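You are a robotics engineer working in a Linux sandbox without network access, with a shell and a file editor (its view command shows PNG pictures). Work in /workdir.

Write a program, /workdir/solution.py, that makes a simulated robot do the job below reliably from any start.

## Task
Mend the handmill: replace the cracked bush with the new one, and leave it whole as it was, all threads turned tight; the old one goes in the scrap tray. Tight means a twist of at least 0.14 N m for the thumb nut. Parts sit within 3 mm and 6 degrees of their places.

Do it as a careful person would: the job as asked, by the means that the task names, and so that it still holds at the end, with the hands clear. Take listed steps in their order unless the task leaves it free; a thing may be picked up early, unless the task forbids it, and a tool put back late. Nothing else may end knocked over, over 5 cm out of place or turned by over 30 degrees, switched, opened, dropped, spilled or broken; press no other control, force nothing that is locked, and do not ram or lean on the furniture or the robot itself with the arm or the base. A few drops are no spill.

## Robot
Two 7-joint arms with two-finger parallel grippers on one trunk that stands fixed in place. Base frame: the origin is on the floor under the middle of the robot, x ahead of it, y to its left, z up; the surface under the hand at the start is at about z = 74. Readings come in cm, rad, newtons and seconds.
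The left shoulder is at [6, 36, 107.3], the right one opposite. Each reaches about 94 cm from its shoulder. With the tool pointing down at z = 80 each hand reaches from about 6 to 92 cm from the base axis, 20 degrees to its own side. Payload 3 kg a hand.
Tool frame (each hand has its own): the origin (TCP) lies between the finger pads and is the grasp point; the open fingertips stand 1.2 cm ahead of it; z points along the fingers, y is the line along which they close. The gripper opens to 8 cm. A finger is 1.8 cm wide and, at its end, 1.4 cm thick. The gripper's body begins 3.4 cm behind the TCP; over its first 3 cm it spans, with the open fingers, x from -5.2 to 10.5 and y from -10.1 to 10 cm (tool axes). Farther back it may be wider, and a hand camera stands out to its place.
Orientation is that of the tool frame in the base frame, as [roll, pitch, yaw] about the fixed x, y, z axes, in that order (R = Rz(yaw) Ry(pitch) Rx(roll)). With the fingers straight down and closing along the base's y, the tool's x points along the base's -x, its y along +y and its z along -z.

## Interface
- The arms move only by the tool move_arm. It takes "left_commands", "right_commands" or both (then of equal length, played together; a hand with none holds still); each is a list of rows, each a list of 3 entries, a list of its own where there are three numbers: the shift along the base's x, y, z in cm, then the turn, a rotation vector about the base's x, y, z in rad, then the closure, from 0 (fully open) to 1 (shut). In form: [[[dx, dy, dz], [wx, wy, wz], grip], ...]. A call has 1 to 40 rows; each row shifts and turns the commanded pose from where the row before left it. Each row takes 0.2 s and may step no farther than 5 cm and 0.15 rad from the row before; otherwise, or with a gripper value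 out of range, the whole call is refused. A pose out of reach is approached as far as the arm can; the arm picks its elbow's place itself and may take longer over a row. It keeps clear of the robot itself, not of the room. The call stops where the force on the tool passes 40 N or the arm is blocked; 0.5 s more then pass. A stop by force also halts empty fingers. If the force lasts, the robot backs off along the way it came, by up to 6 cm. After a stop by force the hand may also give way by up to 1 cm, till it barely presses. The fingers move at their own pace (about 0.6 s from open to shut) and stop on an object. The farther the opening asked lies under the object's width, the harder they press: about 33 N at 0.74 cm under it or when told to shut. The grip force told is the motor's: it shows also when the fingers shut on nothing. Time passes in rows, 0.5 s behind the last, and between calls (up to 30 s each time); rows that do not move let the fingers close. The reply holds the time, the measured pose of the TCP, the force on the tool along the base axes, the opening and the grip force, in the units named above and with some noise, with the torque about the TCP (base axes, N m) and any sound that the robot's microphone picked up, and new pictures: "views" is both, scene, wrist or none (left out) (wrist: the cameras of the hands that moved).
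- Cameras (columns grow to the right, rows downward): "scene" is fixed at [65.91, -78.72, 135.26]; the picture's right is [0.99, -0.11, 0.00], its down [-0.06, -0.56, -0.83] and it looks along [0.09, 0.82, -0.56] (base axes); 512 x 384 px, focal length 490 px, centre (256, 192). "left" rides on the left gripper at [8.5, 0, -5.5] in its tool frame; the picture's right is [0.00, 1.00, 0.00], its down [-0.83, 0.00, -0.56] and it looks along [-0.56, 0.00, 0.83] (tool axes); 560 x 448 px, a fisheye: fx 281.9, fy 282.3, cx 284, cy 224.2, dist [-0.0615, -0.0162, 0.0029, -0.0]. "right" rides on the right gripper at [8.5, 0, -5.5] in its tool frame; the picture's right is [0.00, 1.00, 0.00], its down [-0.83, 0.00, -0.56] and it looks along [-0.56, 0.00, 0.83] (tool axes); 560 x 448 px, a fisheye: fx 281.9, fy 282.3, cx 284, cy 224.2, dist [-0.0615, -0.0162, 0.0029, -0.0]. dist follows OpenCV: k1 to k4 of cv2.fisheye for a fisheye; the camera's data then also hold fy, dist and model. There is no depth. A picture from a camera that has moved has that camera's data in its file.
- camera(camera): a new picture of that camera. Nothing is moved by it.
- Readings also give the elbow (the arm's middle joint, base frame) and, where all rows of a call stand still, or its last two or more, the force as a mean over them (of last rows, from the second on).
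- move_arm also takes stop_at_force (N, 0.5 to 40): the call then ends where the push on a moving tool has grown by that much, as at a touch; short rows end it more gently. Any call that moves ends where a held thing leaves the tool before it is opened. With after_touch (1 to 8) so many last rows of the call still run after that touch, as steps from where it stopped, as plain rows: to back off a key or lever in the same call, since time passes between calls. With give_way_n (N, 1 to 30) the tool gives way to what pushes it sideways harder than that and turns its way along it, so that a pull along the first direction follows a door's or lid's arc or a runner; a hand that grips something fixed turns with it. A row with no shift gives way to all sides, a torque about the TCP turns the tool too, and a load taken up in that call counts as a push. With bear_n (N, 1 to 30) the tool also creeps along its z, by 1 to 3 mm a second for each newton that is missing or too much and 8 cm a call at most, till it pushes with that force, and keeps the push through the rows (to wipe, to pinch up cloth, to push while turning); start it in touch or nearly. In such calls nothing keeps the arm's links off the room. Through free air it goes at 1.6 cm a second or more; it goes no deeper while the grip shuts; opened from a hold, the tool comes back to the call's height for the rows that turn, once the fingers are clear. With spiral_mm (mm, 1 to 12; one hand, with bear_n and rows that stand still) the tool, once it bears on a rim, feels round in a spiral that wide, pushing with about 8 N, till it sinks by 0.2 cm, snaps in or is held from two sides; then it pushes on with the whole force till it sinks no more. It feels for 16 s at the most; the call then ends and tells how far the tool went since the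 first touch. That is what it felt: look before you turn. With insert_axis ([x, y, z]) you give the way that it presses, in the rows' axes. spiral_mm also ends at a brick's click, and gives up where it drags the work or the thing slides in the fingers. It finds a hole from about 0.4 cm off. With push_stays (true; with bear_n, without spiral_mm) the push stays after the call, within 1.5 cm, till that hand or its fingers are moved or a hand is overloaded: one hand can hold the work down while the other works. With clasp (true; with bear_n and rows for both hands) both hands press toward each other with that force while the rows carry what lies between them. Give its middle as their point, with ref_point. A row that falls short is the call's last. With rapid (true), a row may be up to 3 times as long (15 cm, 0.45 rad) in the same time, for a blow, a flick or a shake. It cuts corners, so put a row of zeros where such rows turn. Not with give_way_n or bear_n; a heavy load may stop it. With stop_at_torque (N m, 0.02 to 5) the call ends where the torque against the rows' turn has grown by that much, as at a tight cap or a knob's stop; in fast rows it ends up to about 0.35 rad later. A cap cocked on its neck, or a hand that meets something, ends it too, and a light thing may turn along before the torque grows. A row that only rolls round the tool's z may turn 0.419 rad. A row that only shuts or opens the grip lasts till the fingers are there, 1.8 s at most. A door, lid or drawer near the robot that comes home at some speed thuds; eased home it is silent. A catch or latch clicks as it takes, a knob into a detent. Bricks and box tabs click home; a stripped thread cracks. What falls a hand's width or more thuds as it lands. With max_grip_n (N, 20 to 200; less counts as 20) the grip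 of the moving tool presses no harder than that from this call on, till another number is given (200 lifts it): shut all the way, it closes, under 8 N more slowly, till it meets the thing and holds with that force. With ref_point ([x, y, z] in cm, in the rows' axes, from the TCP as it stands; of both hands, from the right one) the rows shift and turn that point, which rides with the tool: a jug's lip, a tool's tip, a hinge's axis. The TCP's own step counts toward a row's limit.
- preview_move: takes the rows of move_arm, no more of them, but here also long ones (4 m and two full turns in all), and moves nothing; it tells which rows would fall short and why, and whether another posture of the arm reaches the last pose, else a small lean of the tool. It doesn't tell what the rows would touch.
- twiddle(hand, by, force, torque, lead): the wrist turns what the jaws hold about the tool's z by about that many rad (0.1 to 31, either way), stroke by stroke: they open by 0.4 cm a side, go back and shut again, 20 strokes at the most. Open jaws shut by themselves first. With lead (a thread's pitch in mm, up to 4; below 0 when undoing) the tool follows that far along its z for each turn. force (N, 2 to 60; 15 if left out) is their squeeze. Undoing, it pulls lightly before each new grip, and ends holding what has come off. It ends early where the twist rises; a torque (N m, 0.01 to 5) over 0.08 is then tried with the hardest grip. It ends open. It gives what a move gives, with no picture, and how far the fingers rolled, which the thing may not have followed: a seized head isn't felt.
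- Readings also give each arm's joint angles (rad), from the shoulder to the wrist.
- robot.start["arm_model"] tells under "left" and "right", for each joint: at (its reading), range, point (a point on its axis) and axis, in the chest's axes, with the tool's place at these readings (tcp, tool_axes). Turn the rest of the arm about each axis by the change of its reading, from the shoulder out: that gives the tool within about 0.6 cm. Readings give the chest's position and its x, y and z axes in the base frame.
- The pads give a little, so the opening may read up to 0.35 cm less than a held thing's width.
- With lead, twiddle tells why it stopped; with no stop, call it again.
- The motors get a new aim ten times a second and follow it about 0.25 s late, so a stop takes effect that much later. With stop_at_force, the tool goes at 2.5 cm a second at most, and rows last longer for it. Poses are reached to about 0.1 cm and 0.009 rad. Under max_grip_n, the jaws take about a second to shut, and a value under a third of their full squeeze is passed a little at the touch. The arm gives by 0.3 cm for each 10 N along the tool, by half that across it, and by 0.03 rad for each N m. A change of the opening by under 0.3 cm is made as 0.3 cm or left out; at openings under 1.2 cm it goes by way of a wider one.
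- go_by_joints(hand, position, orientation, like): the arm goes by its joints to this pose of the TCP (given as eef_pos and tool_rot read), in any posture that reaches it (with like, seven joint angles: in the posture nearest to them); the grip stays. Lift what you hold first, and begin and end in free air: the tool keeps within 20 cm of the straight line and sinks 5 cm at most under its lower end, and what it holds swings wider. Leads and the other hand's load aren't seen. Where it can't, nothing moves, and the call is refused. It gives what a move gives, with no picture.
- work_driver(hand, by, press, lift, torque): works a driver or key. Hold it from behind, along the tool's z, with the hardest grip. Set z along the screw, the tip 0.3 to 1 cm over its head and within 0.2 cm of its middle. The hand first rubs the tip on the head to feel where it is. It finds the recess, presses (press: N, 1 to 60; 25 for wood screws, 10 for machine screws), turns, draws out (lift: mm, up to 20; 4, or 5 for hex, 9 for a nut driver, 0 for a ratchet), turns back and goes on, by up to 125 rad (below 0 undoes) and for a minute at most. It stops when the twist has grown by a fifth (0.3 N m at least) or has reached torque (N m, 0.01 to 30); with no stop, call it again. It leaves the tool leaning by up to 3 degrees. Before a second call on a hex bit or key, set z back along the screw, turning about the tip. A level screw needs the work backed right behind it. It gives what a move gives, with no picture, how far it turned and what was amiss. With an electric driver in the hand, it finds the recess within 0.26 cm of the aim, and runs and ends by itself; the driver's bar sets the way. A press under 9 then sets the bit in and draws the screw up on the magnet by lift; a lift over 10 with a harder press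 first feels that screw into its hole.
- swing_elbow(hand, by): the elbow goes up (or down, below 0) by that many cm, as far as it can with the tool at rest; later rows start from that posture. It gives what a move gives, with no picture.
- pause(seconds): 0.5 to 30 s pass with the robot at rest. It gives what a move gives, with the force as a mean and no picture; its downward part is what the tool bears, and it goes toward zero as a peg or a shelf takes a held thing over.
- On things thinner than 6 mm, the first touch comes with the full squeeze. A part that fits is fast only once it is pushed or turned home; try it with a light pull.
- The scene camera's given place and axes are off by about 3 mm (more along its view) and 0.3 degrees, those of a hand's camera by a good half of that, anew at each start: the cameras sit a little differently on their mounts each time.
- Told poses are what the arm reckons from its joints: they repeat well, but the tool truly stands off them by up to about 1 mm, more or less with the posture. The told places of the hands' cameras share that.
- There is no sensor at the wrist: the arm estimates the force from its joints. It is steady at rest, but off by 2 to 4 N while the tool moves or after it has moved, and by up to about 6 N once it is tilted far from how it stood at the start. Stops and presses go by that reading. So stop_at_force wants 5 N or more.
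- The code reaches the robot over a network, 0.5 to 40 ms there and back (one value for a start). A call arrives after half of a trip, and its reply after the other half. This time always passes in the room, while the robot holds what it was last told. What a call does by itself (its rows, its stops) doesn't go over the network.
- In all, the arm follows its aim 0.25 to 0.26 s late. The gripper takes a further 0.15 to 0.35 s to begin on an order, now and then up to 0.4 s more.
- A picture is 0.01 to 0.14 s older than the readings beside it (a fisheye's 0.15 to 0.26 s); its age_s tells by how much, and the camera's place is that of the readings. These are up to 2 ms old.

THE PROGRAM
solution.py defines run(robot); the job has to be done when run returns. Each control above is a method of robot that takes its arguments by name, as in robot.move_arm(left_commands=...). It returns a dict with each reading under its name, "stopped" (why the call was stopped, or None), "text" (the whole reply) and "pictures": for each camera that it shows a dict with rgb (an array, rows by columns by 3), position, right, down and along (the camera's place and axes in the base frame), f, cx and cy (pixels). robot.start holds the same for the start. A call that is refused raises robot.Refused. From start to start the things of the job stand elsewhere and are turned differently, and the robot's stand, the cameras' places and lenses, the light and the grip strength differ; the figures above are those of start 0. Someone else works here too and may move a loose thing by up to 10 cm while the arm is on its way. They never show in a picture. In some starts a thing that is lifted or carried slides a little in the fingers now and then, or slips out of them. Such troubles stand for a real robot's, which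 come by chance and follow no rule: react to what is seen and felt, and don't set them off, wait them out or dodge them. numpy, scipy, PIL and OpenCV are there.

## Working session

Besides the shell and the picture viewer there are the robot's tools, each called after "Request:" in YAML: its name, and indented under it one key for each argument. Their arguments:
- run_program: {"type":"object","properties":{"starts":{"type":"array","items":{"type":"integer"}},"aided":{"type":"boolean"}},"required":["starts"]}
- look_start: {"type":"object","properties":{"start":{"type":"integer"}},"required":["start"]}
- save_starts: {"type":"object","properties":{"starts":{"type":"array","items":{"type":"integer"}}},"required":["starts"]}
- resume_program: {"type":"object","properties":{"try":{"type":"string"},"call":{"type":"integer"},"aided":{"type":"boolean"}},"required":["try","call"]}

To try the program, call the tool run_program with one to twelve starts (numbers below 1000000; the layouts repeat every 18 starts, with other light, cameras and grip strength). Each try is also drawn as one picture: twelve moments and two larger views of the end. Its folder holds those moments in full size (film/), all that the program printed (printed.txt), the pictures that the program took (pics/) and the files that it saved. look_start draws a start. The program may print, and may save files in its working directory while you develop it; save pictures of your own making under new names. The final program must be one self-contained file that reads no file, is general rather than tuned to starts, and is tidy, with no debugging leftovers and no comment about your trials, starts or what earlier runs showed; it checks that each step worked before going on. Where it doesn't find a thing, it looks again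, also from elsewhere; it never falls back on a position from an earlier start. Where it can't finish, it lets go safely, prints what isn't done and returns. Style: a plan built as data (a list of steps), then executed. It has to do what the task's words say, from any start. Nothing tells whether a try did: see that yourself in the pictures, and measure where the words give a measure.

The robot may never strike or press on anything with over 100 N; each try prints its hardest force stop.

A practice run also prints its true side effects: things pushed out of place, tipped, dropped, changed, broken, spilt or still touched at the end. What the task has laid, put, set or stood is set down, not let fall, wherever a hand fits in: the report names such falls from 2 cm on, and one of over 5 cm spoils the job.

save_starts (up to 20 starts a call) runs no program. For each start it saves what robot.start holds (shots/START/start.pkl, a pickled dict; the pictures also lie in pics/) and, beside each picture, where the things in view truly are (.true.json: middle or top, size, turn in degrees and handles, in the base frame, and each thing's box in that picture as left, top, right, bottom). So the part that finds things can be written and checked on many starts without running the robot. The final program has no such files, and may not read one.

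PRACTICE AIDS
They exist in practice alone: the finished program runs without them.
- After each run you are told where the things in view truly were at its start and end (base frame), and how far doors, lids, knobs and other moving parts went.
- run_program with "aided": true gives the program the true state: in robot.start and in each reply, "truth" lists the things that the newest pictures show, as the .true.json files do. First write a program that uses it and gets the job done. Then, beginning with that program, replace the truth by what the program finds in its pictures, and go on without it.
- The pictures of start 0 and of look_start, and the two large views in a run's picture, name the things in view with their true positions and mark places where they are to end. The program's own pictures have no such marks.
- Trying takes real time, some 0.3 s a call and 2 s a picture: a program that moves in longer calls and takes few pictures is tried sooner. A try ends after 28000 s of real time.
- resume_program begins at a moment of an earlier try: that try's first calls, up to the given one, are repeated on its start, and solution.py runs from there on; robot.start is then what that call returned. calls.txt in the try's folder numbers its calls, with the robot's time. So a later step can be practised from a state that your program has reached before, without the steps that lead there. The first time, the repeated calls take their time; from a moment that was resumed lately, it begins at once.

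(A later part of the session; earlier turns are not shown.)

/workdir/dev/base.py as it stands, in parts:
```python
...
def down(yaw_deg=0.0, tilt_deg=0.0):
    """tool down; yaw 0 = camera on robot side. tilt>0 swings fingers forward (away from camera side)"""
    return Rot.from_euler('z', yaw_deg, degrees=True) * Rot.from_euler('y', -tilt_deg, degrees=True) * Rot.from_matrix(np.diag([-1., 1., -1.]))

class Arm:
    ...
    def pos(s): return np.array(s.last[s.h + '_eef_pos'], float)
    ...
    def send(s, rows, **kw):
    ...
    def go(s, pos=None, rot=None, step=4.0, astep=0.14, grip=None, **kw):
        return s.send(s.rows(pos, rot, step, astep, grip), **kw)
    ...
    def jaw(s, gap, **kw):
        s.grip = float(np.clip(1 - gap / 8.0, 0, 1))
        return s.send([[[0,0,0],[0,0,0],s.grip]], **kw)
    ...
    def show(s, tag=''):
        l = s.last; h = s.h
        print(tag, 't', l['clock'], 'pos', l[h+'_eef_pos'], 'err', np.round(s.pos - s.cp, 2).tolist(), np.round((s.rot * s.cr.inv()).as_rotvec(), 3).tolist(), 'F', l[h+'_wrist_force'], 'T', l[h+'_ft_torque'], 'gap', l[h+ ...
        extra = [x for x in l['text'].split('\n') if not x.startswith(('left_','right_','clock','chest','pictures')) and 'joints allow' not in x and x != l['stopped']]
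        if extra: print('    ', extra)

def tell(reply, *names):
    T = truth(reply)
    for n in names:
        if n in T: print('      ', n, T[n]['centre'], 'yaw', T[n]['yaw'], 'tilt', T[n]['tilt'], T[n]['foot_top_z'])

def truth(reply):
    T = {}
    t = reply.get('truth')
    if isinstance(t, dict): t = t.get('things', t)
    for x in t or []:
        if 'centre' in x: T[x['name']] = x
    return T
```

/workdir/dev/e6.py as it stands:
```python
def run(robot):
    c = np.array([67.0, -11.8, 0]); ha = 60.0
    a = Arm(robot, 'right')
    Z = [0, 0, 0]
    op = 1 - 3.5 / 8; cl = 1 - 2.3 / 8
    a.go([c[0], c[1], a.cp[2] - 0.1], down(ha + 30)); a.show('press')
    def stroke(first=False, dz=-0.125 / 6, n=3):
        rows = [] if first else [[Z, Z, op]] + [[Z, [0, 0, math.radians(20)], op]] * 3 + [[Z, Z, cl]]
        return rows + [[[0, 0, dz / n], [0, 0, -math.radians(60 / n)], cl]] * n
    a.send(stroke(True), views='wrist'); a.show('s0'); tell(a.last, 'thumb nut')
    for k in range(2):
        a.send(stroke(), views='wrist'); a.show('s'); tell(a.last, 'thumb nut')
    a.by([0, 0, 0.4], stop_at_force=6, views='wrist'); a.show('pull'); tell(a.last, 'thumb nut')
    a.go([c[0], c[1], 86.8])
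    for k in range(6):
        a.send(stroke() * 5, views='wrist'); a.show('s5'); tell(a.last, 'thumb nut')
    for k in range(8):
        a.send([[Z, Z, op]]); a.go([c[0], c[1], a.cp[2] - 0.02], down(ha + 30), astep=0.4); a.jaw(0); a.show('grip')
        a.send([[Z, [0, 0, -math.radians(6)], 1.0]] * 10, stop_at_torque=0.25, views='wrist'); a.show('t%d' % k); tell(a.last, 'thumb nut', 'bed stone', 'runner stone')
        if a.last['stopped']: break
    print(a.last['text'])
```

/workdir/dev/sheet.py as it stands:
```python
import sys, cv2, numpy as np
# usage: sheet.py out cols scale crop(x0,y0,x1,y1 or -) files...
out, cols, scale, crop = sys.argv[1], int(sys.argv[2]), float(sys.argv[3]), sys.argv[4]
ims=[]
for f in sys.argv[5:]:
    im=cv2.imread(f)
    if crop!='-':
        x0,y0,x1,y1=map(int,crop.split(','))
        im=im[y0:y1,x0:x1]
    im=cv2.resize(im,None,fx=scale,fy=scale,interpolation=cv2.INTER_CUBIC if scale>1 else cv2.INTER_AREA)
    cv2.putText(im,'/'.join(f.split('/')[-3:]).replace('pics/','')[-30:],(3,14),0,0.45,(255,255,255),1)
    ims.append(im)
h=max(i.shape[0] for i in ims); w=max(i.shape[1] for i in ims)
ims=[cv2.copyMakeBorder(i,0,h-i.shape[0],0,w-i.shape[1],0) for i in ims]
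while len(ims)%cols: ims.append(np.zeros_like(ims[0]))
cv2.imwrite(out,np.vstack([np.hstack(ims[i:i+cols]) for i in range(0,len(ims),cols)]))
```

View /workdir/tmp/a.png

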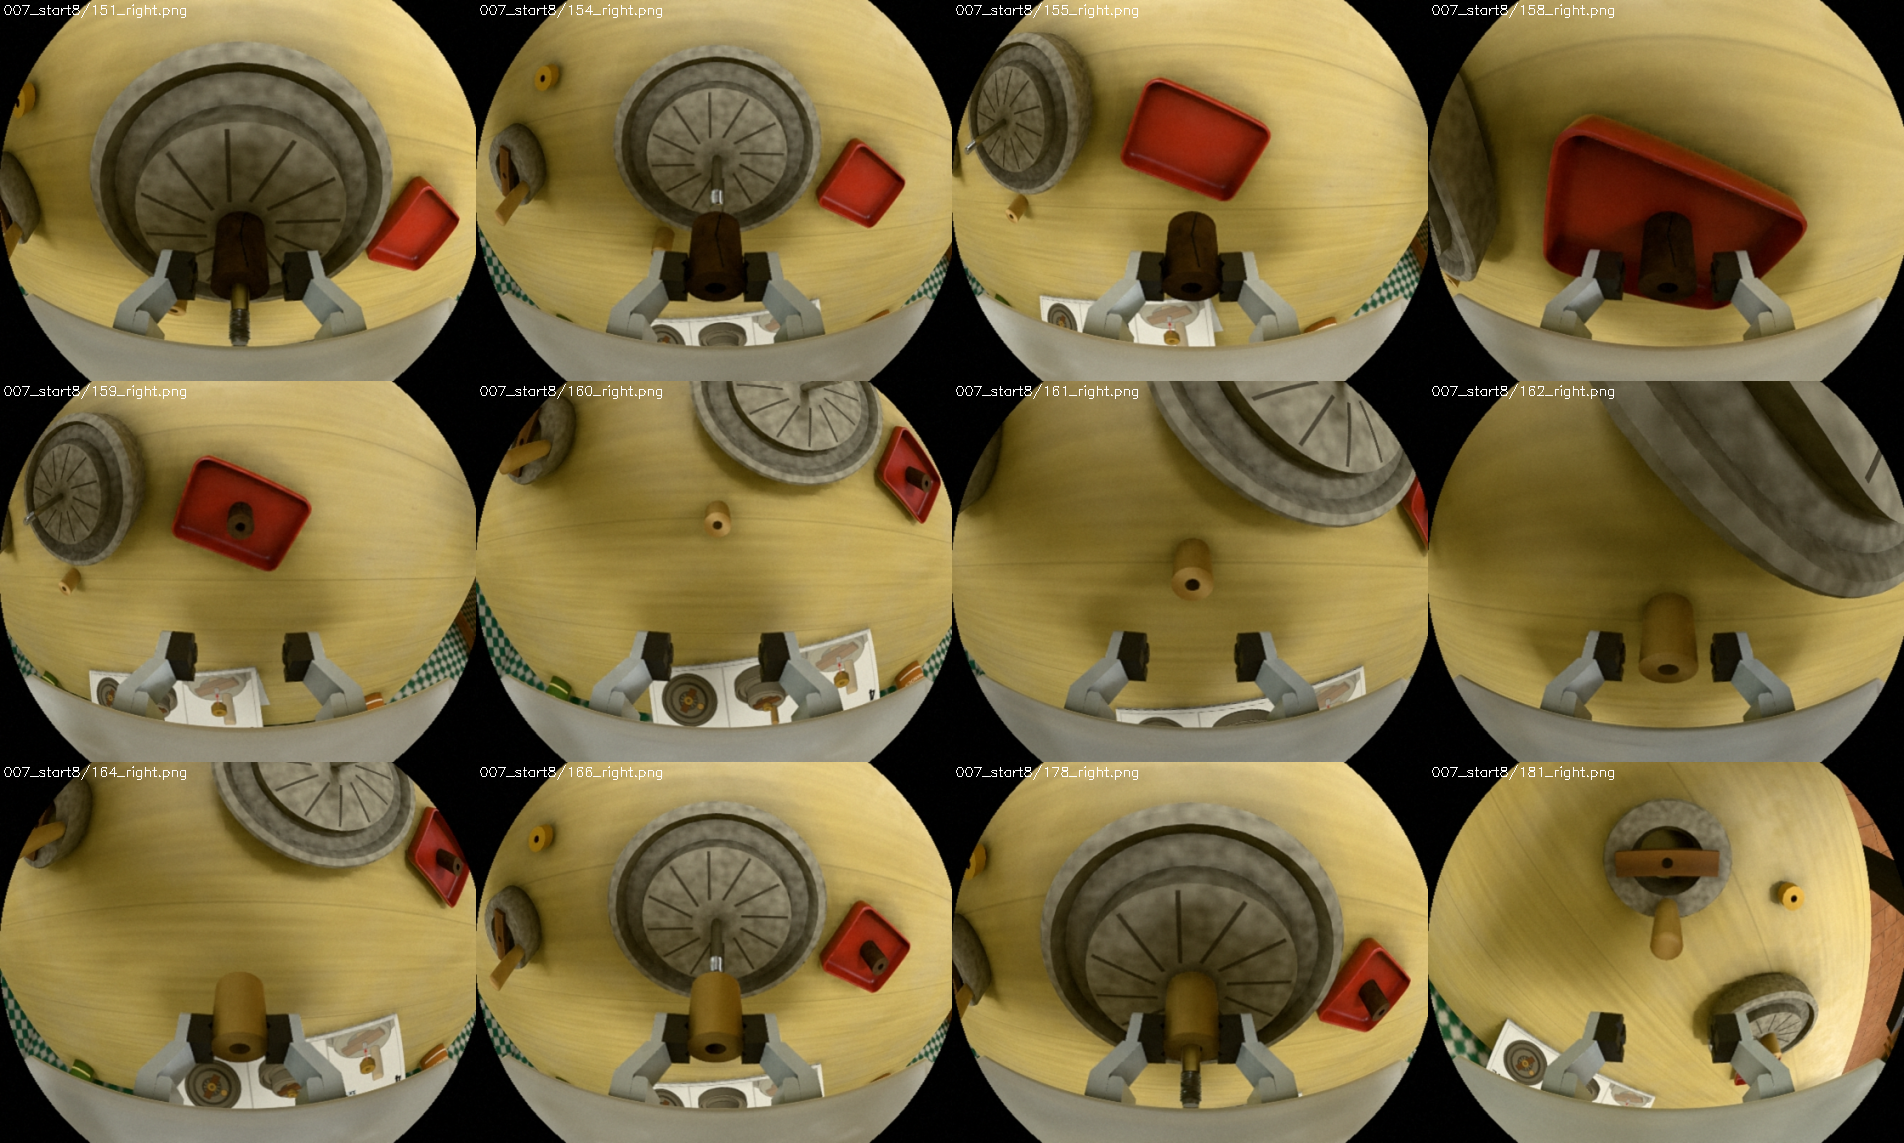

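```bash
cd /workdir && d=runs/008_start8; ls $d/film; ls $d/pics | grep png | tr '\n' ' '; sed -n 168,192p $d/calls.txt | tr '\n' ';'; echo; sed -n 168,192p runs/007_start8/calls.txt | tr '\n' ';'; python3 dev/sheet.py tmp/a.png 4 0.85 - $(ls $d/pics/*.png | head -12)
```

```text
00_204s.png
01_217s.png
02_229s.png
03_241s.png
04_255s.png
05_269s.png
06_299s.png
07_328s.png
08_356s.png
09_384s.png
10_405s.png
11_416s.png
230_right.png 232_right.png 233_right.png 234_right.png 235_right.png 237_right.png 239_right.png 240_right.png 242_right.png 243_right.png 245_right.png 249_right.png 254_right.png 258_right.png 168 275.9 s move_arm;169 276.6 s move_arm;170 278.2 s move_arm;171 279.6 s move_arm;172 280.5 s move_arm;173 281.6 s move_arm;174 283.5 s move_arm;175 285.0 s move_arm;176 286.3 s move_arm;177 287.8 s move_arm;178 290.7 s move_arm;179 291.6 s move_arm;180 293.8 s move_arm;181 294.5 s move_arm;182 295.2 s move_arm;183 297.3 s move_arm;184 298.0 s move_arm;185 298.8 s move_arm;186 300.9 s move_arm;187 301.6 s move_arm;188 302.3 s move_arm;189 304.4 s move_arm;190 305.2 s move_arm;191 306.3 s move_arm;192 309.5 s move_arm;
168 276.9 s move_arm;169 277.6 s move_arm;170 279.7 s move_arm;171 281.6 s move_arm;172 283.4 s move_arm;173 284.3 s move_arm;174 286.2 s move_arm;175 287.8 s move_arm;176 288.9 s move_arm;177 290.4 s move_arm;178 293.3 s move_arm;179 294.2 s move_arm;180 295.6 s move_arm;181 296.3 s move_arm;182 297.0 s move_arm;183 298.6 s move_arm;184 299.3 s move_arm;185 300.0 s move_arm;186 301.6 s move_arm;187 302.4 s move_arm;188 303.1 s move_arm;189 305.0 s move_arm;
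```

View /workdir/tmp/a.png

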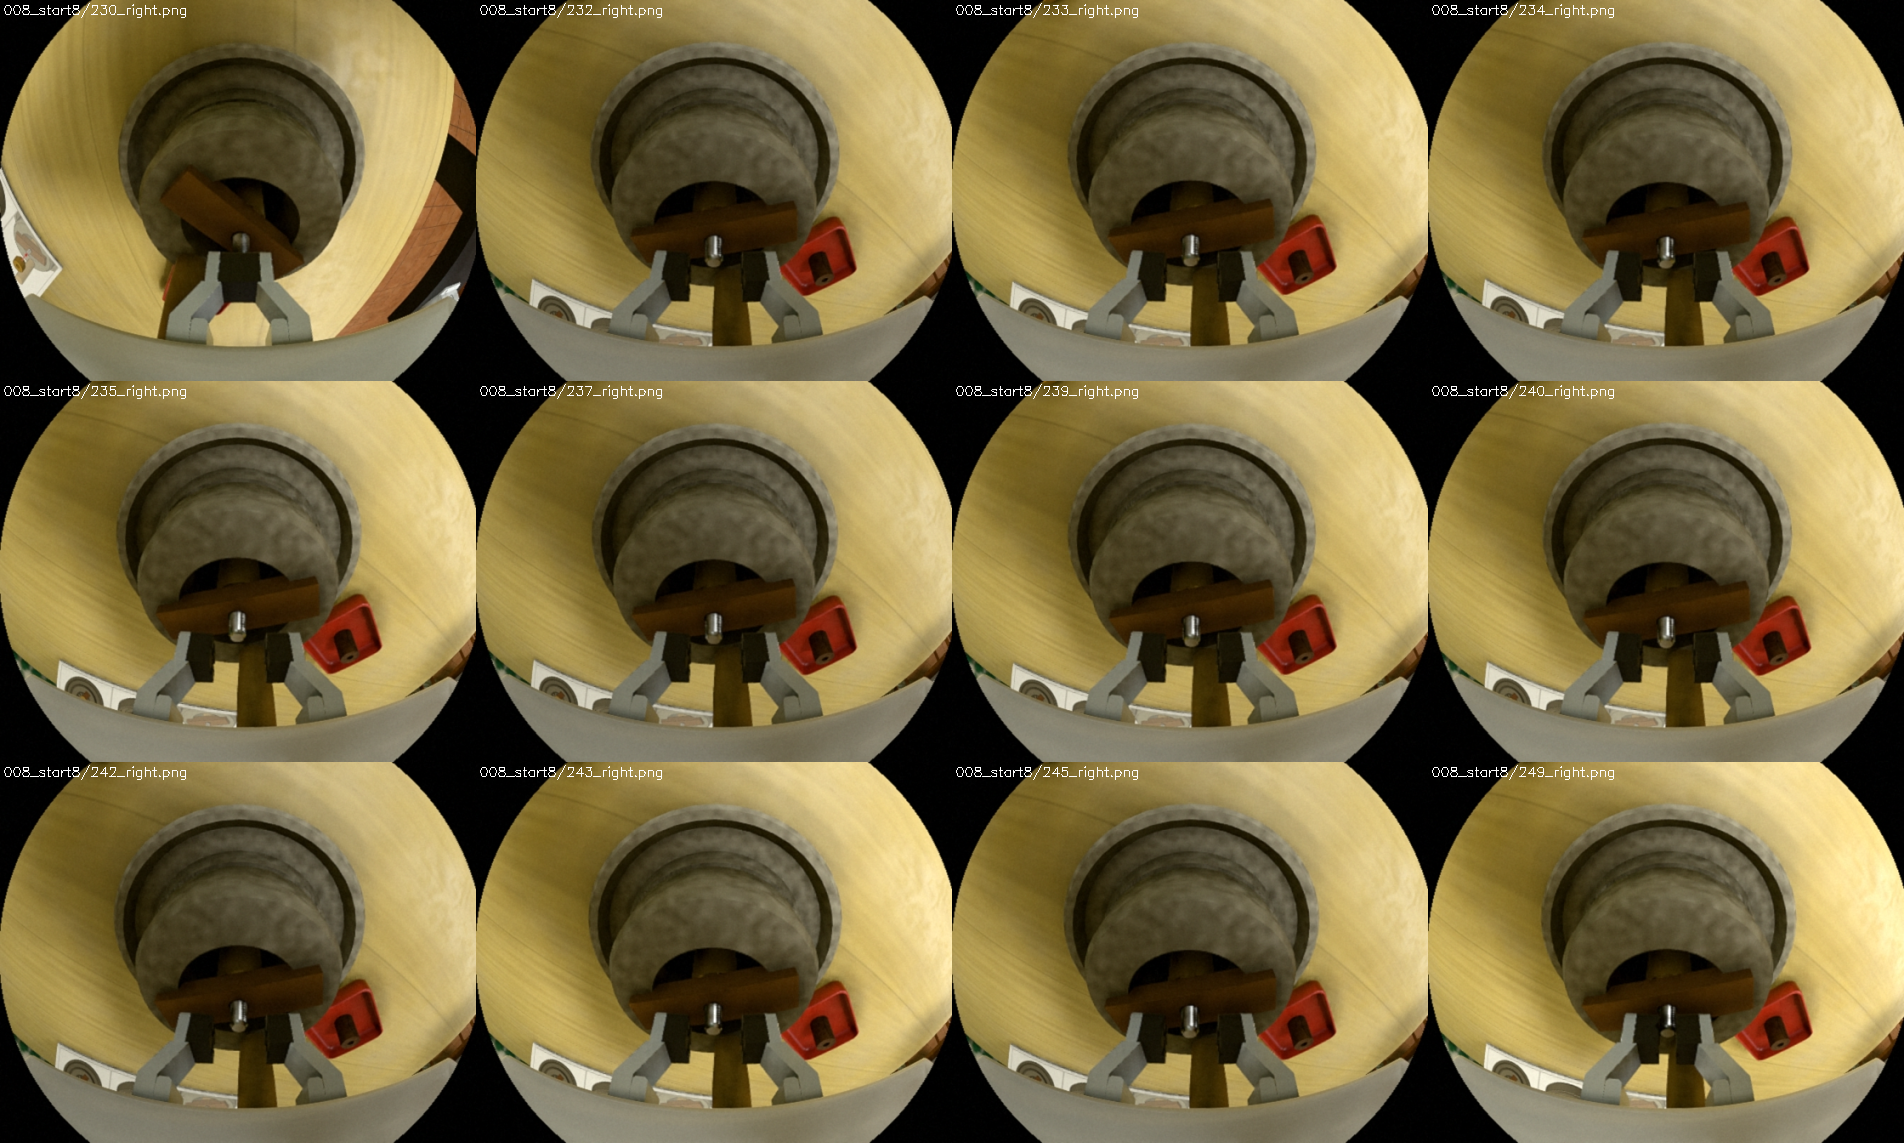

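```bash
cd /workdir && python3 - <<'EOF'
s=open('dev/e6.py').read()
s=s.replace("""    a.go([c[0], c[1], a.cp[2] - 0.1], down(ha + 30)); a.show('press')
""","""    a.go([c[0], c[1], 88], down(ha + 30), views='wrist'); a.show('over'); tell(a.last, 'thumb nut')
    a.go([c[0], c[1], 86.4], step=0.2, stop_at_force=6, views='wrist'); a.show('in'); tell(a.last, 'thumb nut')
    if a.pos[2] > 87.1: return
    a.go([c[0], c[1], a.cp[2] - 0.1], down(ha + 30), max_grip_n=200); a.show('press')
""").replace("dz=-0.125 / 6, n=3","dz=-0.02, n=3").replace("return rows + [[[0, 0, dz / n], [0, 0, -math.radians(60 / n)], cl]] * n","return rows + [[[0, 0, dz if i == 1 else 0], [0, 0, -math.radians(60 / n)], cl] for i in range(n)]")
open('dev/e6.py','w').write(s)
EOF
cat dev/base.py dev/e6.py > solution.py
```

```text
(no output)
```

Request:
resume_program:
  try: "005_start8"
  call: 90
  aided: true

```text
start 8: the program ran to its end; ended at 277 s after 22 calls; force stops 0; side effects: quern nut is still touched; picture: runs/009_start8/film.png
truly, at the start (base frame, cm): bed stone middle [67.0, -11.8, 79.6], turned -90.0 degrees; new bush middle [80.4, -18.6, 75.8], turned -111.0 degrees; runner stone middle [67.0, -11.8, 84.5], turned 60.0 degrees; thumb nut middle [67.0, -11.8, 84.9], turned -90.0 degrees; cracked bush middle [67.0, -11.8, 80.8], turned -90.0 degrees; scrap tray top [72.2, 6.5, 74.4], turned -114.0 degrees; scrap tray middle [72.2, 6.5, 75.1], turned -114.0 degrees
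truly, at the end (base frame, cm): bed stone middle [66.9, -11.8, 79.6], turned -90.0 degrees; new bush middle [80.4, -18.6, 75.8], turned -111.0 degrees; runner stone middle [66.9, -11.8, 84.5], turned 60.0 degrees; thumb nut middle [66.9, -11.8, 85.0], turned 150.0 degrees; cracked bush middle [66.9, -11.8, 80.8], turned -90.0 degrees; scrap tray top [72.2, 6.5, 74.4], turned -114.0 degrees; scrap tray middle [72.2, 6.5, 75.1], turned -114.0 degrees
 0.002] F [4.6, 0.2, 2.2] T [0.23, 0.04, 0.05] gap 2.77 gf 25.4 
       thumb nut [66.9, -11.8, 85.2] yaw 135.0 tilt 0 [84.2, 86.3]
s5 t 248.9 pos [67.0, -11.79, 86.3] err [0.0, 0.01, -0.0] [0.003, 0.002, -0.003] F [3.7, 0.7, 1.4] T [0.12, 0.02, 0.1] gap 2.77 gf 28.3 
       thumb nut [66.9, -11.8, 85.1] yaw -167.0 tilt 0 [84.1, 86.2]
s5 t 263.6 pos [66.95, -11.79, 86.18] err [-0.05, 0.01, -0.02] [0.001, 0.001, 0.007] F [-1.0, -2.9, 1.7] T [0.16, -0.07, -0.04] gap 2.77 gf 28.1 
       thumb nut [66.9, -11.8, 85.0] yaw -106.0 tilt 0 [84.0, 86.1]
grip t 267.1 pos [66.92, -11.71, 86.18] err [-0.08, 0.09, -0.0] [0.002, 0.008, 0.011] F [-0.7, -0.4, 0.5] T [0.09, 0.03, -0.03] gap 2.75 gf 35.4 
t0 t 270.4 pos [67.03, -11.74, 86.16] err [0.03, 0.06, -0.02] [0.007, 0.001, 0.007] F [4.1, 0.5, -0.9] T [0.1, 0.0, -0.05] gap 2.75 gf 36.6 
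       thumb nut [66.9, -11.8, 85.0] yaw -166.0 tilt 0 [83.9, 86.0]
       bed stone [66.9, -11.8, 79.6] yaw -90.0 tilt 0 [74.0, 85.2]
       runner stone [66.9, -11.8, 84.5] yaw 60.0 tilt 0 [79.0, 89.9]
grip t 274.1 pos [66.9, -11.69, 86.18] err [-0.1, 0.11, 0.02] [-0.002, -0.001, 0.009] F [-0.6, 0.0, 1.7] T [0.12, -0.15, -0.08] gap 2.75 gf 35.9 
t1 t 276.8 pos [66.98, -11.75, 86.18] err [0.0, 0.0, 0.0] [0.0, 0.0, 0.0] F [1.6, 1.3, 1.9] T [0.07, 0.04, 0.04] gap 2.75 gf 35.4 stopped in row 8 (right hand): the torque grew by the amount asked; the commanded pose is 
       thumb nut [66.9, -11.8, 85.0] yaw 150.0 tilt 0 [83.9, 86.0]
       bed stone [66.9, -11.8, 79.6] yaw -90.0 tilt 0 [74.0, 85.2]
       runner stone [66.9, -11.8, 84.5] yaw 60.0 tilt 0 [79.0, 89.9]
clock: 276.8
left_eef_pos: [45.01, 34.96, 107.97]
left_tool_rot: [-3.141, 0.0, -3.14]
left_wrist_force: [0.7, -2.0, 0.9]
left_ft_torque: [0.12, -0.05, 0.05]
left_finger_gap: 8.0
left_finger_force: 0.0
left_joint angles: [0.173, -0.497, -0.134, 2.541, -0.072, 1.094, 0.089]
left_elbow: [-1.61, 38.4, 139.0]
right_eef_pos: [66.98, -11.75, 86.18]
right_tool_rot: [3.14, 0.0, -2.332]
right_wrist_force: [1.6, 1.3, 1.9]
right_ft_torque: [0.07, 0.04, 0.04]
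right_finger_gap: 2.75
right_finger_force: 35.4
right_joint angles: [0.201, 0.599, 0.195, 1.791, -0.157, 0.77, -0.335]
right_elbow: [29.7, -29.51, 128.79]
right joints allow a turn about the tool's z of: [2.967, -3.665]
chest position: [0.0, 0.02, 107.3]
chest axes: [[1.0, 0.0, 0.0], [0.0, 1.0, -0.0001], [0.0, 0.0001, 1.0]]
stopped in row 8 (right hand): the torque grew by the amount asked; the commanded pose is now the measured one
```

```bash
cd /workdir; d=$(ls -d runs/* | tail -1); cat $d/printed.txt | cut -c1-250 | grep -v '^left_\|^right_\|^chest'; tail -1 $d/calls.txt
```

```text
over t 164.4 pos [67.04, -11.8, 88.06] err [0.04, 0.0, 0.06] [0.004, -0.006, -0.002] F [1.7, 0.1, 0.8] T [0.1, 0.16, -0.01] gap 2.78 gf 20.9 
       thumb nut [67.0, -11.8, 86.9] yaw 76.0 tilt 0 [85.8, 88.0]
in t 166.4 pos [67.03, -11.82, 86.89] err [0.0, 0.0, 0.0] [0.0, 0.0, 0.0] F [1.9, -0.4, 1.3] T [0.12, 0.2, 0.07] gap 2.78 gf 21.6 stopped in row 7 (right hand): the force on the tool changed by as much as was asked; the 
       thumb nut [67.0, -11.8, 85.7] yaw 76.0 tilt 0 [84.6, 86.8]
press t 167.6 pos [67.03, -11.81, 86.89] err [0.03, -0.01, 0.1] [-0.004, -0.002, 0.007] F [4.3, -0.6, 2.7] T [0.16, 0.15, 0.05] gap 2.75 gf 35.4 
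s0 t 168.7 pos [67.06, -11.82, 86.87] err [0.06, -0.02, 0.1] [-0.004, -0.0, 0.005] F [3.5, -3.4, 4.5] T [0.16, 0.31, 0.17] gap 2.75 gf 35.6 
       thumb nut [67.0, -11.8, 85.7] yaw 16.0 tilt 0 [84.6, 86.7]
s t 172.7 pos [67.09, -11.81, 86.78] err [0.09, -0.01, 0.03] [-0.001, -0.0, -0.0] F [4.0, 0.5, 1.0] T [0.04, 0.1, 0.03] gap 2.77 gf 25.4 
       thumb nut [67.0, -11.8, 85.7] yaw -44.0 tilt 0 [84.6, 86.7]
s t 176.0 pos [67.06, -11.82, 86.76] err [0.06, -0.02, 0.03] [-0.003, 0.003, -0.0] F [6.4, 0.5, 0.9] T [0.08, 0.34, 0.06] gap 2.77 gf 28.7 
       thumb nut [67.0, -11.8, 85.6] yaw -105.0 tilt 0 [84.6, 86.7]
pull t 177.0 pos [67.07, -11.82, 86.76] err [0.0, 0.0, 0.0] [0.0, 0.0, 0.0] F [3.3, 0.8, 0.9] T [0.1, 0.28, 0.02] gap 2.77 gf 28.3 stopped in row 1 (right hand): the force on the tool changed by as much as was asked; the 
       thumb nut [67.0, -11.8, 85.6] yaw -105.0 tilt 0 [84.6, 86.7]
s5 t 192.0 pos [67.03, -11.8, 86.73] err [0.03, 0.0, 0.03] [0.004, -0.006, 0.002] F [4.9, 0.3, 1.1] T [0.12, 0.03, 0.09] gap 2.77 gf 28.6 
       thumb nut [66.9, -11.8, 85.5] yaw -46.0 tilt 0 [84.5, 86.6]
s5 t 206.2 pos [67.0, -11.78, 86.56] err [0.0, 0.02, -0.04] [0.004, -0.0, 0.004] F [3.4, 0.4, 1.2] T [0.15, 0.0, -0.01] gap 2.77 gf 27.8 
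       thumb nut [66.9, -11.8, 85.4] yaw 14.0 tilt 0 [84.4, 86.5]
s5 t 220.5 pos [66.96, -11.79, 86.51] err [-0.04, 0.01, 0.01] [0.003, 0.001, 0.004] F [3.4, -0.9, 1.3] T [0.15, 0.05, 0.05] gap 2.77 gf 27.8 
       thumb nut [66.9, -11.8, 85.3] yaw 74.0 tilt 0 [84.3, 86.4]
s5 t 234.4 pos [67.01, -11.78, 86.42] err [0.01, 0.02, 0.02] [0.005, -0.004, 0.002] F [4.6, 0.2, 2.2] T [0.23, 0.04, 0.05] gap 2.77 gf 25.4 
       thumb nut [66.9, -11.8, 85.2] yaw 135.0 tilt 0 [84.2, 86.3]
s5 t 248.9 pos [67.0, -11.79, 86.3] err [0.0, 0.01, -0.0] [0.003, 0.002, -0.003] F [3.7, 0.7, 1.4] T [0.12, 0.02, 0.1] gap 2.77 gf 28.3 
       thumb nut [66.9, -11.8, 85.1] yaw -167.0 tilt 0 [84.1, 86.2]
s5 t 263.6 pos [66.95, -11.79, 86.18] err [-0.05, 0.01, -0.02] [0.001, 0.001, 0.007] F [-1.0, -2.9, 1.7] T [0.16, -0.07, -0.04] gap 2.77 gf 28.1 
       thumb nut [66.9, -11.8, 85.0] yaw -106.0 tilt 0 [84.0, 86.1]
grip t 267.1 pos [66.92, -11.71, 86.18] err [-0.08, 0.09, -0.0] [0.002, 0.008, 0.011] F [-0.7, -0.4, 0.5] T [0.09, 0.03, -0.03] gap 2.75 gf 35.4 
t0 t 270.4 pos [67.03, -11.74, 86.16] err [0.03, 0.06, -0.02] [0.007, 0.001, 0.007] F [4.1, 0.5, -0.9] T [0.1, 0.0, -0.05] gap 2.75 gf 36.6 
       thumb nut [66.9, -11.8, 85.0] yaw -166.0 tilt 0 [83.9, 86.0]
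       bed stone [66.9, -11.8, 79.6] yaw -90.0 tilt 0 [74.0, 85.2]
       runner stone [66.9, -11.8, 84.5] yaw 60.0 tilt 0 [79.0, 89.9]
grip t 274.1 pos [66.9, -11.69, 86.18] err [-0.1, 0.11, 0.02] [-0.002, -0.001, 0.009] F [-0.6, 0.0, 1.7] T [0.12, -0.15, -0.08] gap 2.75 gf 35.9 
t1 t 276.8 pos [66.98, -11.75, 86.18] err [0.0, 0.0, 0.0] [0.0, 0.0, 0.0] F [1.6, 1.3, 1.9] T [0.07, 0.04, 0.04] gap 2.75 gf 35.4 stopped in row 8 (right hand): the torque grew by the amount asked; the commanded pose is 
       thumb nut [66.9, -11.8, 85.0] yaw 150.0 tilt 0 [83.9, 86.0]
       bed stone [66.9, -11.8, 79.6] yaw -90.0 tilt 0 [74.0, 85.2]
       runner stone [66.9, -11.8, 84.5] yaw 60.0 tilt 0 [79.0, 89.9]
clock: 276.8
right joints allow a turn about the tool's z of: [2.967, -3.665]
stopped in row 8 (right hand): the torque grew by the amount asked; the commanded pose is now the measured one
112 276.8 s move_arm
```

```bash
cd /workdir && cat > dev/e7.py <<'EOF'
def run(robot):
    T = truth(robot.start)
    c = np.array(T['bed stone']['centre']); c[2] = 0
    ha = T['runner stone']['yaw']
    tilt = 8 if c[0] > 82 else 0
    a = Arm(robot, 'right')
    l = Arm(robot, 'left')
    l.go([45, 35, 108], down(0))
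    a.go([c[0] - 2, c[1] - 1, 93], down(ha - 5, tilt), grip=0.5); a.show('above')
    a.go([c[0], c[1], 88]); a.show('above')
    a.go([c[0], c[1], 86.2], views='wrist'); a.show('at')
    a.jaw(0, views='wrist'); a.show('shut'); tell(a.last, 'thumb nut')
    print(a.last['right_joint angles'])
    Z = [0, 0, 0]
    for k in range(9):
        a.send([[Z, [0, 0, 0.04], 1.0]], **({'views': 'wrist'} if k % 3 == 2 else {})); a.show('loosen'); tell(a.last, 'thumb nut')
    for k in range(21):
        a.send([[Z, [0, 0, -0.04], 1.0]], **({'views': 'wrist'} if k % 3 == 2 else {})); a.show('tighten'); tell(a.last, 'thumb nut', 'bed stone', 'runner stone')
    a.jaw(4, views='wrist'); tell(a.last, 'thumb nut', 'bed stone', 'runner stone')
EOF
cat dev/base.py dev/e7.py > solution.py
```

```text
(no output)
```

Request:
run_program:
  starts: [15,3]
  aided: true

```text
start 15: the program ran to its end; ended at 30 s after 36 calls; force stops 0; side effects: none; picture: runs/010_start15/film.png
truly, at the start (base frame, cm): bed stone middle [82.9, -12.2, 79.6], turned -123.0 degrees; new bush middle [60.0, -13.4, 75.8], turned 45.0 degrees; runner stone middle [82.9, -12.2, 84.5], turned 27.0 degrees; thumb nut middle [82.9, -12.2, 84.9], turned -123.0 degrees; cracked bush middle [82.9, -12.2, 80.8], turned -123.0 degrees; scrap tray top [71.8, 14.1, 74.4], turned -85.0 degrees; scrap tray middle [71.8, 14.1, 75.1], turned -85.0 degrees
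truly, at the end (base frame, cm): bed stone middle [82.9, -12.2, 79.6], turned -123.0 degrees; new bush middle [60.0, -13.4, 75.8], turned 45.0 degrees; runner stone middle [82.9, -12.2, 84.5], turned 27.0 degrees; thumb nut middle [82.9, -12.2, 84.9], turned -123.0 degrees; cracked bush middle [82.9, -12.2, 80.8], turned -123.0 degrees; scrap tray top [71.8, 14.1, 74.4], turned -85.0 degrees; leaflet middle [111.0, -8.6, 87.3], turned -89.0 degrees; scrap tray middle [71.8, 14.1, 75.1], turned -85.0 degrees
-12.2, 84.9] yaw -123.0 tilt 0 [83.9, 86.0]
       bed stone [82.9, -12.2, 79.6] yaw -123.0 tilt 0 [74.0, 85.2]
       runner stone [82.9, -12.2, 84.5] yaw 27.0 tilt 0 [79.0, 89.9]
tighten t 24.9 pos [82.96, -12.19, 86.21] err [0.06, 0.01, 0.01] [0.001, -0.001, 0.015] F [-1.4, -2.9, -0.3] T [0.16, -0.23, 0.44] gap 2.78 gf 37.2 
       thumb nut [82.9, -12.2, 84.9] yaw -123.0 tilt 0 [83.9, 86.0]
       bed stone [82.9, -12.2, 79.6] yaw -123.0 tilt 0 [74.0, 85.2]
       runner stone [82.9, -12.2, 84.5] yaw 27.0 tilt 0 [79.0, 89.9]
tighten t 25.6 pos [82.97, -12.2, 86.21] err [0.07, 0.0, 0.01] [0.001, -0.001, 0.011] F [-1.1, -2.4, 0.6] T [0.17, -0.15, 0.44] gap 2.82 gf 37.2 
       thumb nut [82.9, -12.2, 84.9] yaw -123.0 tilt 0 [83.9, 86.0]
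       bed stone [82.9, -12.2, 79.6] yaw -123.0 tilt 0 [74.0, 85.2]
       runner stone [82.9, -12.2, 84.5] yaw 27.0 tilt 0 [79.0, 89.9]
tighten t 26.4 pos [82.92, -12.2, 86.22] err [0.02, 0.0, 0.02] [-0.001, -0.003, 0.01] F [-0.3, -2.5, -0.6] T [0.03, -0.19, 0.35] gap 2.82 gf 36.6 
       thumb nut [82.9, -12.2, 84.9] yaw -123.0 tilt 0 [83.9, 86.0]
       bed stone [82.9, -12.2, 79.6] yaw -123.0 tilt 0 [74.0, 85.2]
       runner stone [82.9, -12.2, 84.5] yaw 27.0 tilt 0 [79.0, 89.9]
tighten t 27.1 pos [82.93, -12.2, 86.22] err [0.03, 0.0, 0.02] [-0.002, -0.003, 0.012] F [0.0, -1.9, -1.1] T [0.11, -0.17, 0.45] gap 2.83 gf 37.6 
       thumb nut [82.9, -12.2, 84.9] yaw -123.0 tilt 0 [83.9, 86.0]
       bed stone [82.9, -12.2, 79.6] yaw -123.0 tilt 0 [74.0, 85.2]
       runner stone [82.9, -12.2, 84.5] yaw 27.0 tilt 0 [79.0, 89.9]
tighten t 27.8 pos [82.93, -12.2, 86.22] err [0.03, 0.0, 0.02] [-0.002, -0.003, 0.012] F [0.5, -2.0, -0.6] T [0.08, -0.13, 0.38] gap 2.83 gf 36.9 
       thumb nut [82.9, -12.2, 84.9] yaw -123.0 tilt 0 [83.9, 86.0]
       bed stone [82.9, -12.2, 79.6] yaw -123.0 tilt 0 [74.0, 85.2]
       runner stone [82.9, -12.2, 84.5] yaw 27.0 tilt 0 [79.0, 89.9]
tighten t 28.5 pos [82.92, -12.21, 86.22] err [0.02, -0.01, 0.02] [-0.002, -0.003, 0.01] F [0.5, -1.1, 0.8] T [0.11, -0.06, 0.18] gap 2.83 gf 37.1 
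       thumb nut [82.9, -12.2, 84.9] yaw -123.0 tilt 0 [83.9, 86.0]
       bed stone [82.9, -12.2, 79.6] yaw -123.0 tilt 0 [74.0, 85.2]
       runner stone [82.9, -12.2, 84.5] yaw 27.0 tilt 0 [79.0, 89.9]
       thumb nut [82.9, -12.2, 84.9] yaw -123.0 tilt 0 [83.9, 86.0]
       bed stone [82.9, -12.2, 79.6] yaw -123.0 tilt 0 [74.0, 85.2]
       runner stone [82.9, -12.2, 84.5] yaw 27.0 tilt 0 [79.0, 89.9]

start 3: the program ran to its end; ended at 30 s after 36 calls; force stops 0; side effects: none; picture: runs/010_start3/film.png
truly, at the start (base frame, cm): bed stone middle [80.0, -6.7, 79.6], turned -37.0 degrees; new bush middle [79.9, -29.2, 75.8], turned 115.0 degrees; runner stone middle [80.0, -6.7, 84.5], turned 113.0 degrees; thumb nut middle [80.0, -6.7, 84.9], turned -37.0 degrees; cracked bush middle [80.0, -6.7, 80.8], turned -37.0 degrees; scrap tray top [86.1, 17.4, 74.4], turned -70.0 degrees; scrap tray middle [86.1, 17.4, 75.1], turned -70.0 degrees
truly, at the end (base frame, cm): bed stone middle [80.0, -6.7, 79.6], turned -37.0 degrees; new bush middle [79.9, -29.2, 75.8], turned 115.0 degrees; runner stone middle [80.0, -6.7, 84.5], turned 113.0 degrees; thumb nut middle [80.0, -6.7, 84.9], turned -37.0 degrees; cracked bush middle [80.0, -6.7, 80.8], turned -37.0 degrees; scrap tray top [86.1, 17.4, 74.4], turned -70.0 degrees; scrap tray middle [86.1, 17.4, 75.1], turned -70.0 degrees; leaflet middle [115.6, -0.8, 87.3], turned -82.0 degrees
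0.46] gap 2.77 gf 33.9 
       thumb nut [80.0, -6.7, 84.9] yaw -37.0 tilt 0 [83.9, 86.0]
       bed stone [80.0, -6.7, 79.6] yaw -37.0 tilt 0 [74.0, 85.2]
       runner stone [80.0, -6.7, 84.5] yaw 113.0 tilt 0 [79.0, 89.9]
tighten t 26.0 pos [80.02, -6.71, 86.23] err [0.02, -0.01, 0.03] [0.005, 0.001, 0.015] F [2.7, 0.7, 1.0] T [-0.16, -0.07, 0.31] gap 2.81 gf 34.2 
       thumb nut [80.0, -6.7, 84.9] yaw -37.0 tilt 0 [83.9, 86.0]
       bed stone [80.0, -6.7, 79.6] yaw -37.0 tilt 0 [74.0, 85.2]
       runner stone [80.0, -6.7, 84.5] yaw 113.0 tilt 0 [79.0, 89.9]
tighten t 26.7 pos [80.02, -6.67, 86.23] err [0.02, 0.03, 0.03] [0.0, 0.001, 0.01] F [4.1, 2.7, 0.6] T [-0.18, 0.04, 0.3] gap 2.81 gf 34.0 
       thumb nut [80.0, -6.7, 84.9] yaw -37.0 tilt 0 [83.9, 86.0]
       bed stone [80.0, -6.7, 79.6] yaw -37.0 tilt 0 [74.0, 85.2]
       runner stone [80.0, -6.7, 84.5] yaw 113.0 tilt 0 [79.0, 89.9]
tighten t 27.4 pos [80.03, -6.72, 86.23] err [0.03, -0.02, 0.03] [0.002, -0.002, 0.011] F [3.2, 2.1, 0.8] T [-0.12, 0.22, 0.2] gap 2.81 gf 33.8 
       thumb nut [80.0, -6.7, 84.9] yaw -37.0 tilt 0 [83.9, 86.0]
       bed stone [80.0, -6.7, 79.6] yaw -37.0 tilt 0 [74.0, 85.2]
       runner stone [80.0, -6.7, 84.5] yaw 113.0 tilt 0 [79.0, 89.9]
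tighten t 28.1 pos [80.03, -6.73, 86.23] err [0.03, -0.03, 0.03] [0.002, -0.002, 0.009] F [4.6, 0.5, 1.2] T [-0.06, 0.12, 0.23] gap 2.84 gf 33.9 
       thumb nut [80.0, -6.7, 84.9] yaw -37.0 tilt 0 [83.9, 86.0]
       bed stone [80.0, -6.7, 79.6] yaw -37.0 tilt 0 [74.0, 85.2]
       runner stone [80.0, -6.7, 84.5] yaw 113.0 tilt 0 [79.0, 89.9]
tighten t 28.9 pos [80.02, -6.75, 86.23] err [0.02, -0.05, 0.03] [0.002, -0.004, 0.011] F [3.8, 0.3, 0.9] T [-0.01, 0.03, 0.17] gap 2.84 gf 33.7 
       thumb nut [80.0, -6.7, 84.9] yaw -37.0 tilt 0 [83.9, 86.0]
       bed stone [80.0, -6.7, 79.6] yaw -37.0 tilt 0 [74.0, 85.2]
       runner stone [80.0, -6.7, 84.5] yaw 113.0 tilt 0 [79.0, 89.9]
tighten t 29.6 pos [80.02, -6.8, 86.26] err [0.02, -0.1, 0.06] [-0.001, -0.006, 0.006] F [5.6, 0.2, 0.5] T [-0.09, 0.28, 0.21] gap 2.84 gf 33.6 
       thumb nut [80.0, -6.7, 84.9] yaw -37.0 tilt 0 [83.9, 86.0]
       bed stone [80.0, -6.7, 79.6] yaw -37.0 tilt 0 [74.0, 85.2]
       runner stone [80.0, -6.7, 84.5] yaw 113.0 tilt 0 [79.0, 89.9]
       thumb nut [80.0, -6.7, 84.9] yaw -37.0 tilt 0 [83.9, 86.0]
       bed stone [80.0, -6.7, 79.6] yaw -37.0 tilt 0 [74.0, 85.2]
       runner stone [80.0, -6.7, 84.5] yaw 113.0 tilt 0 [79.0, 89.9]
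```

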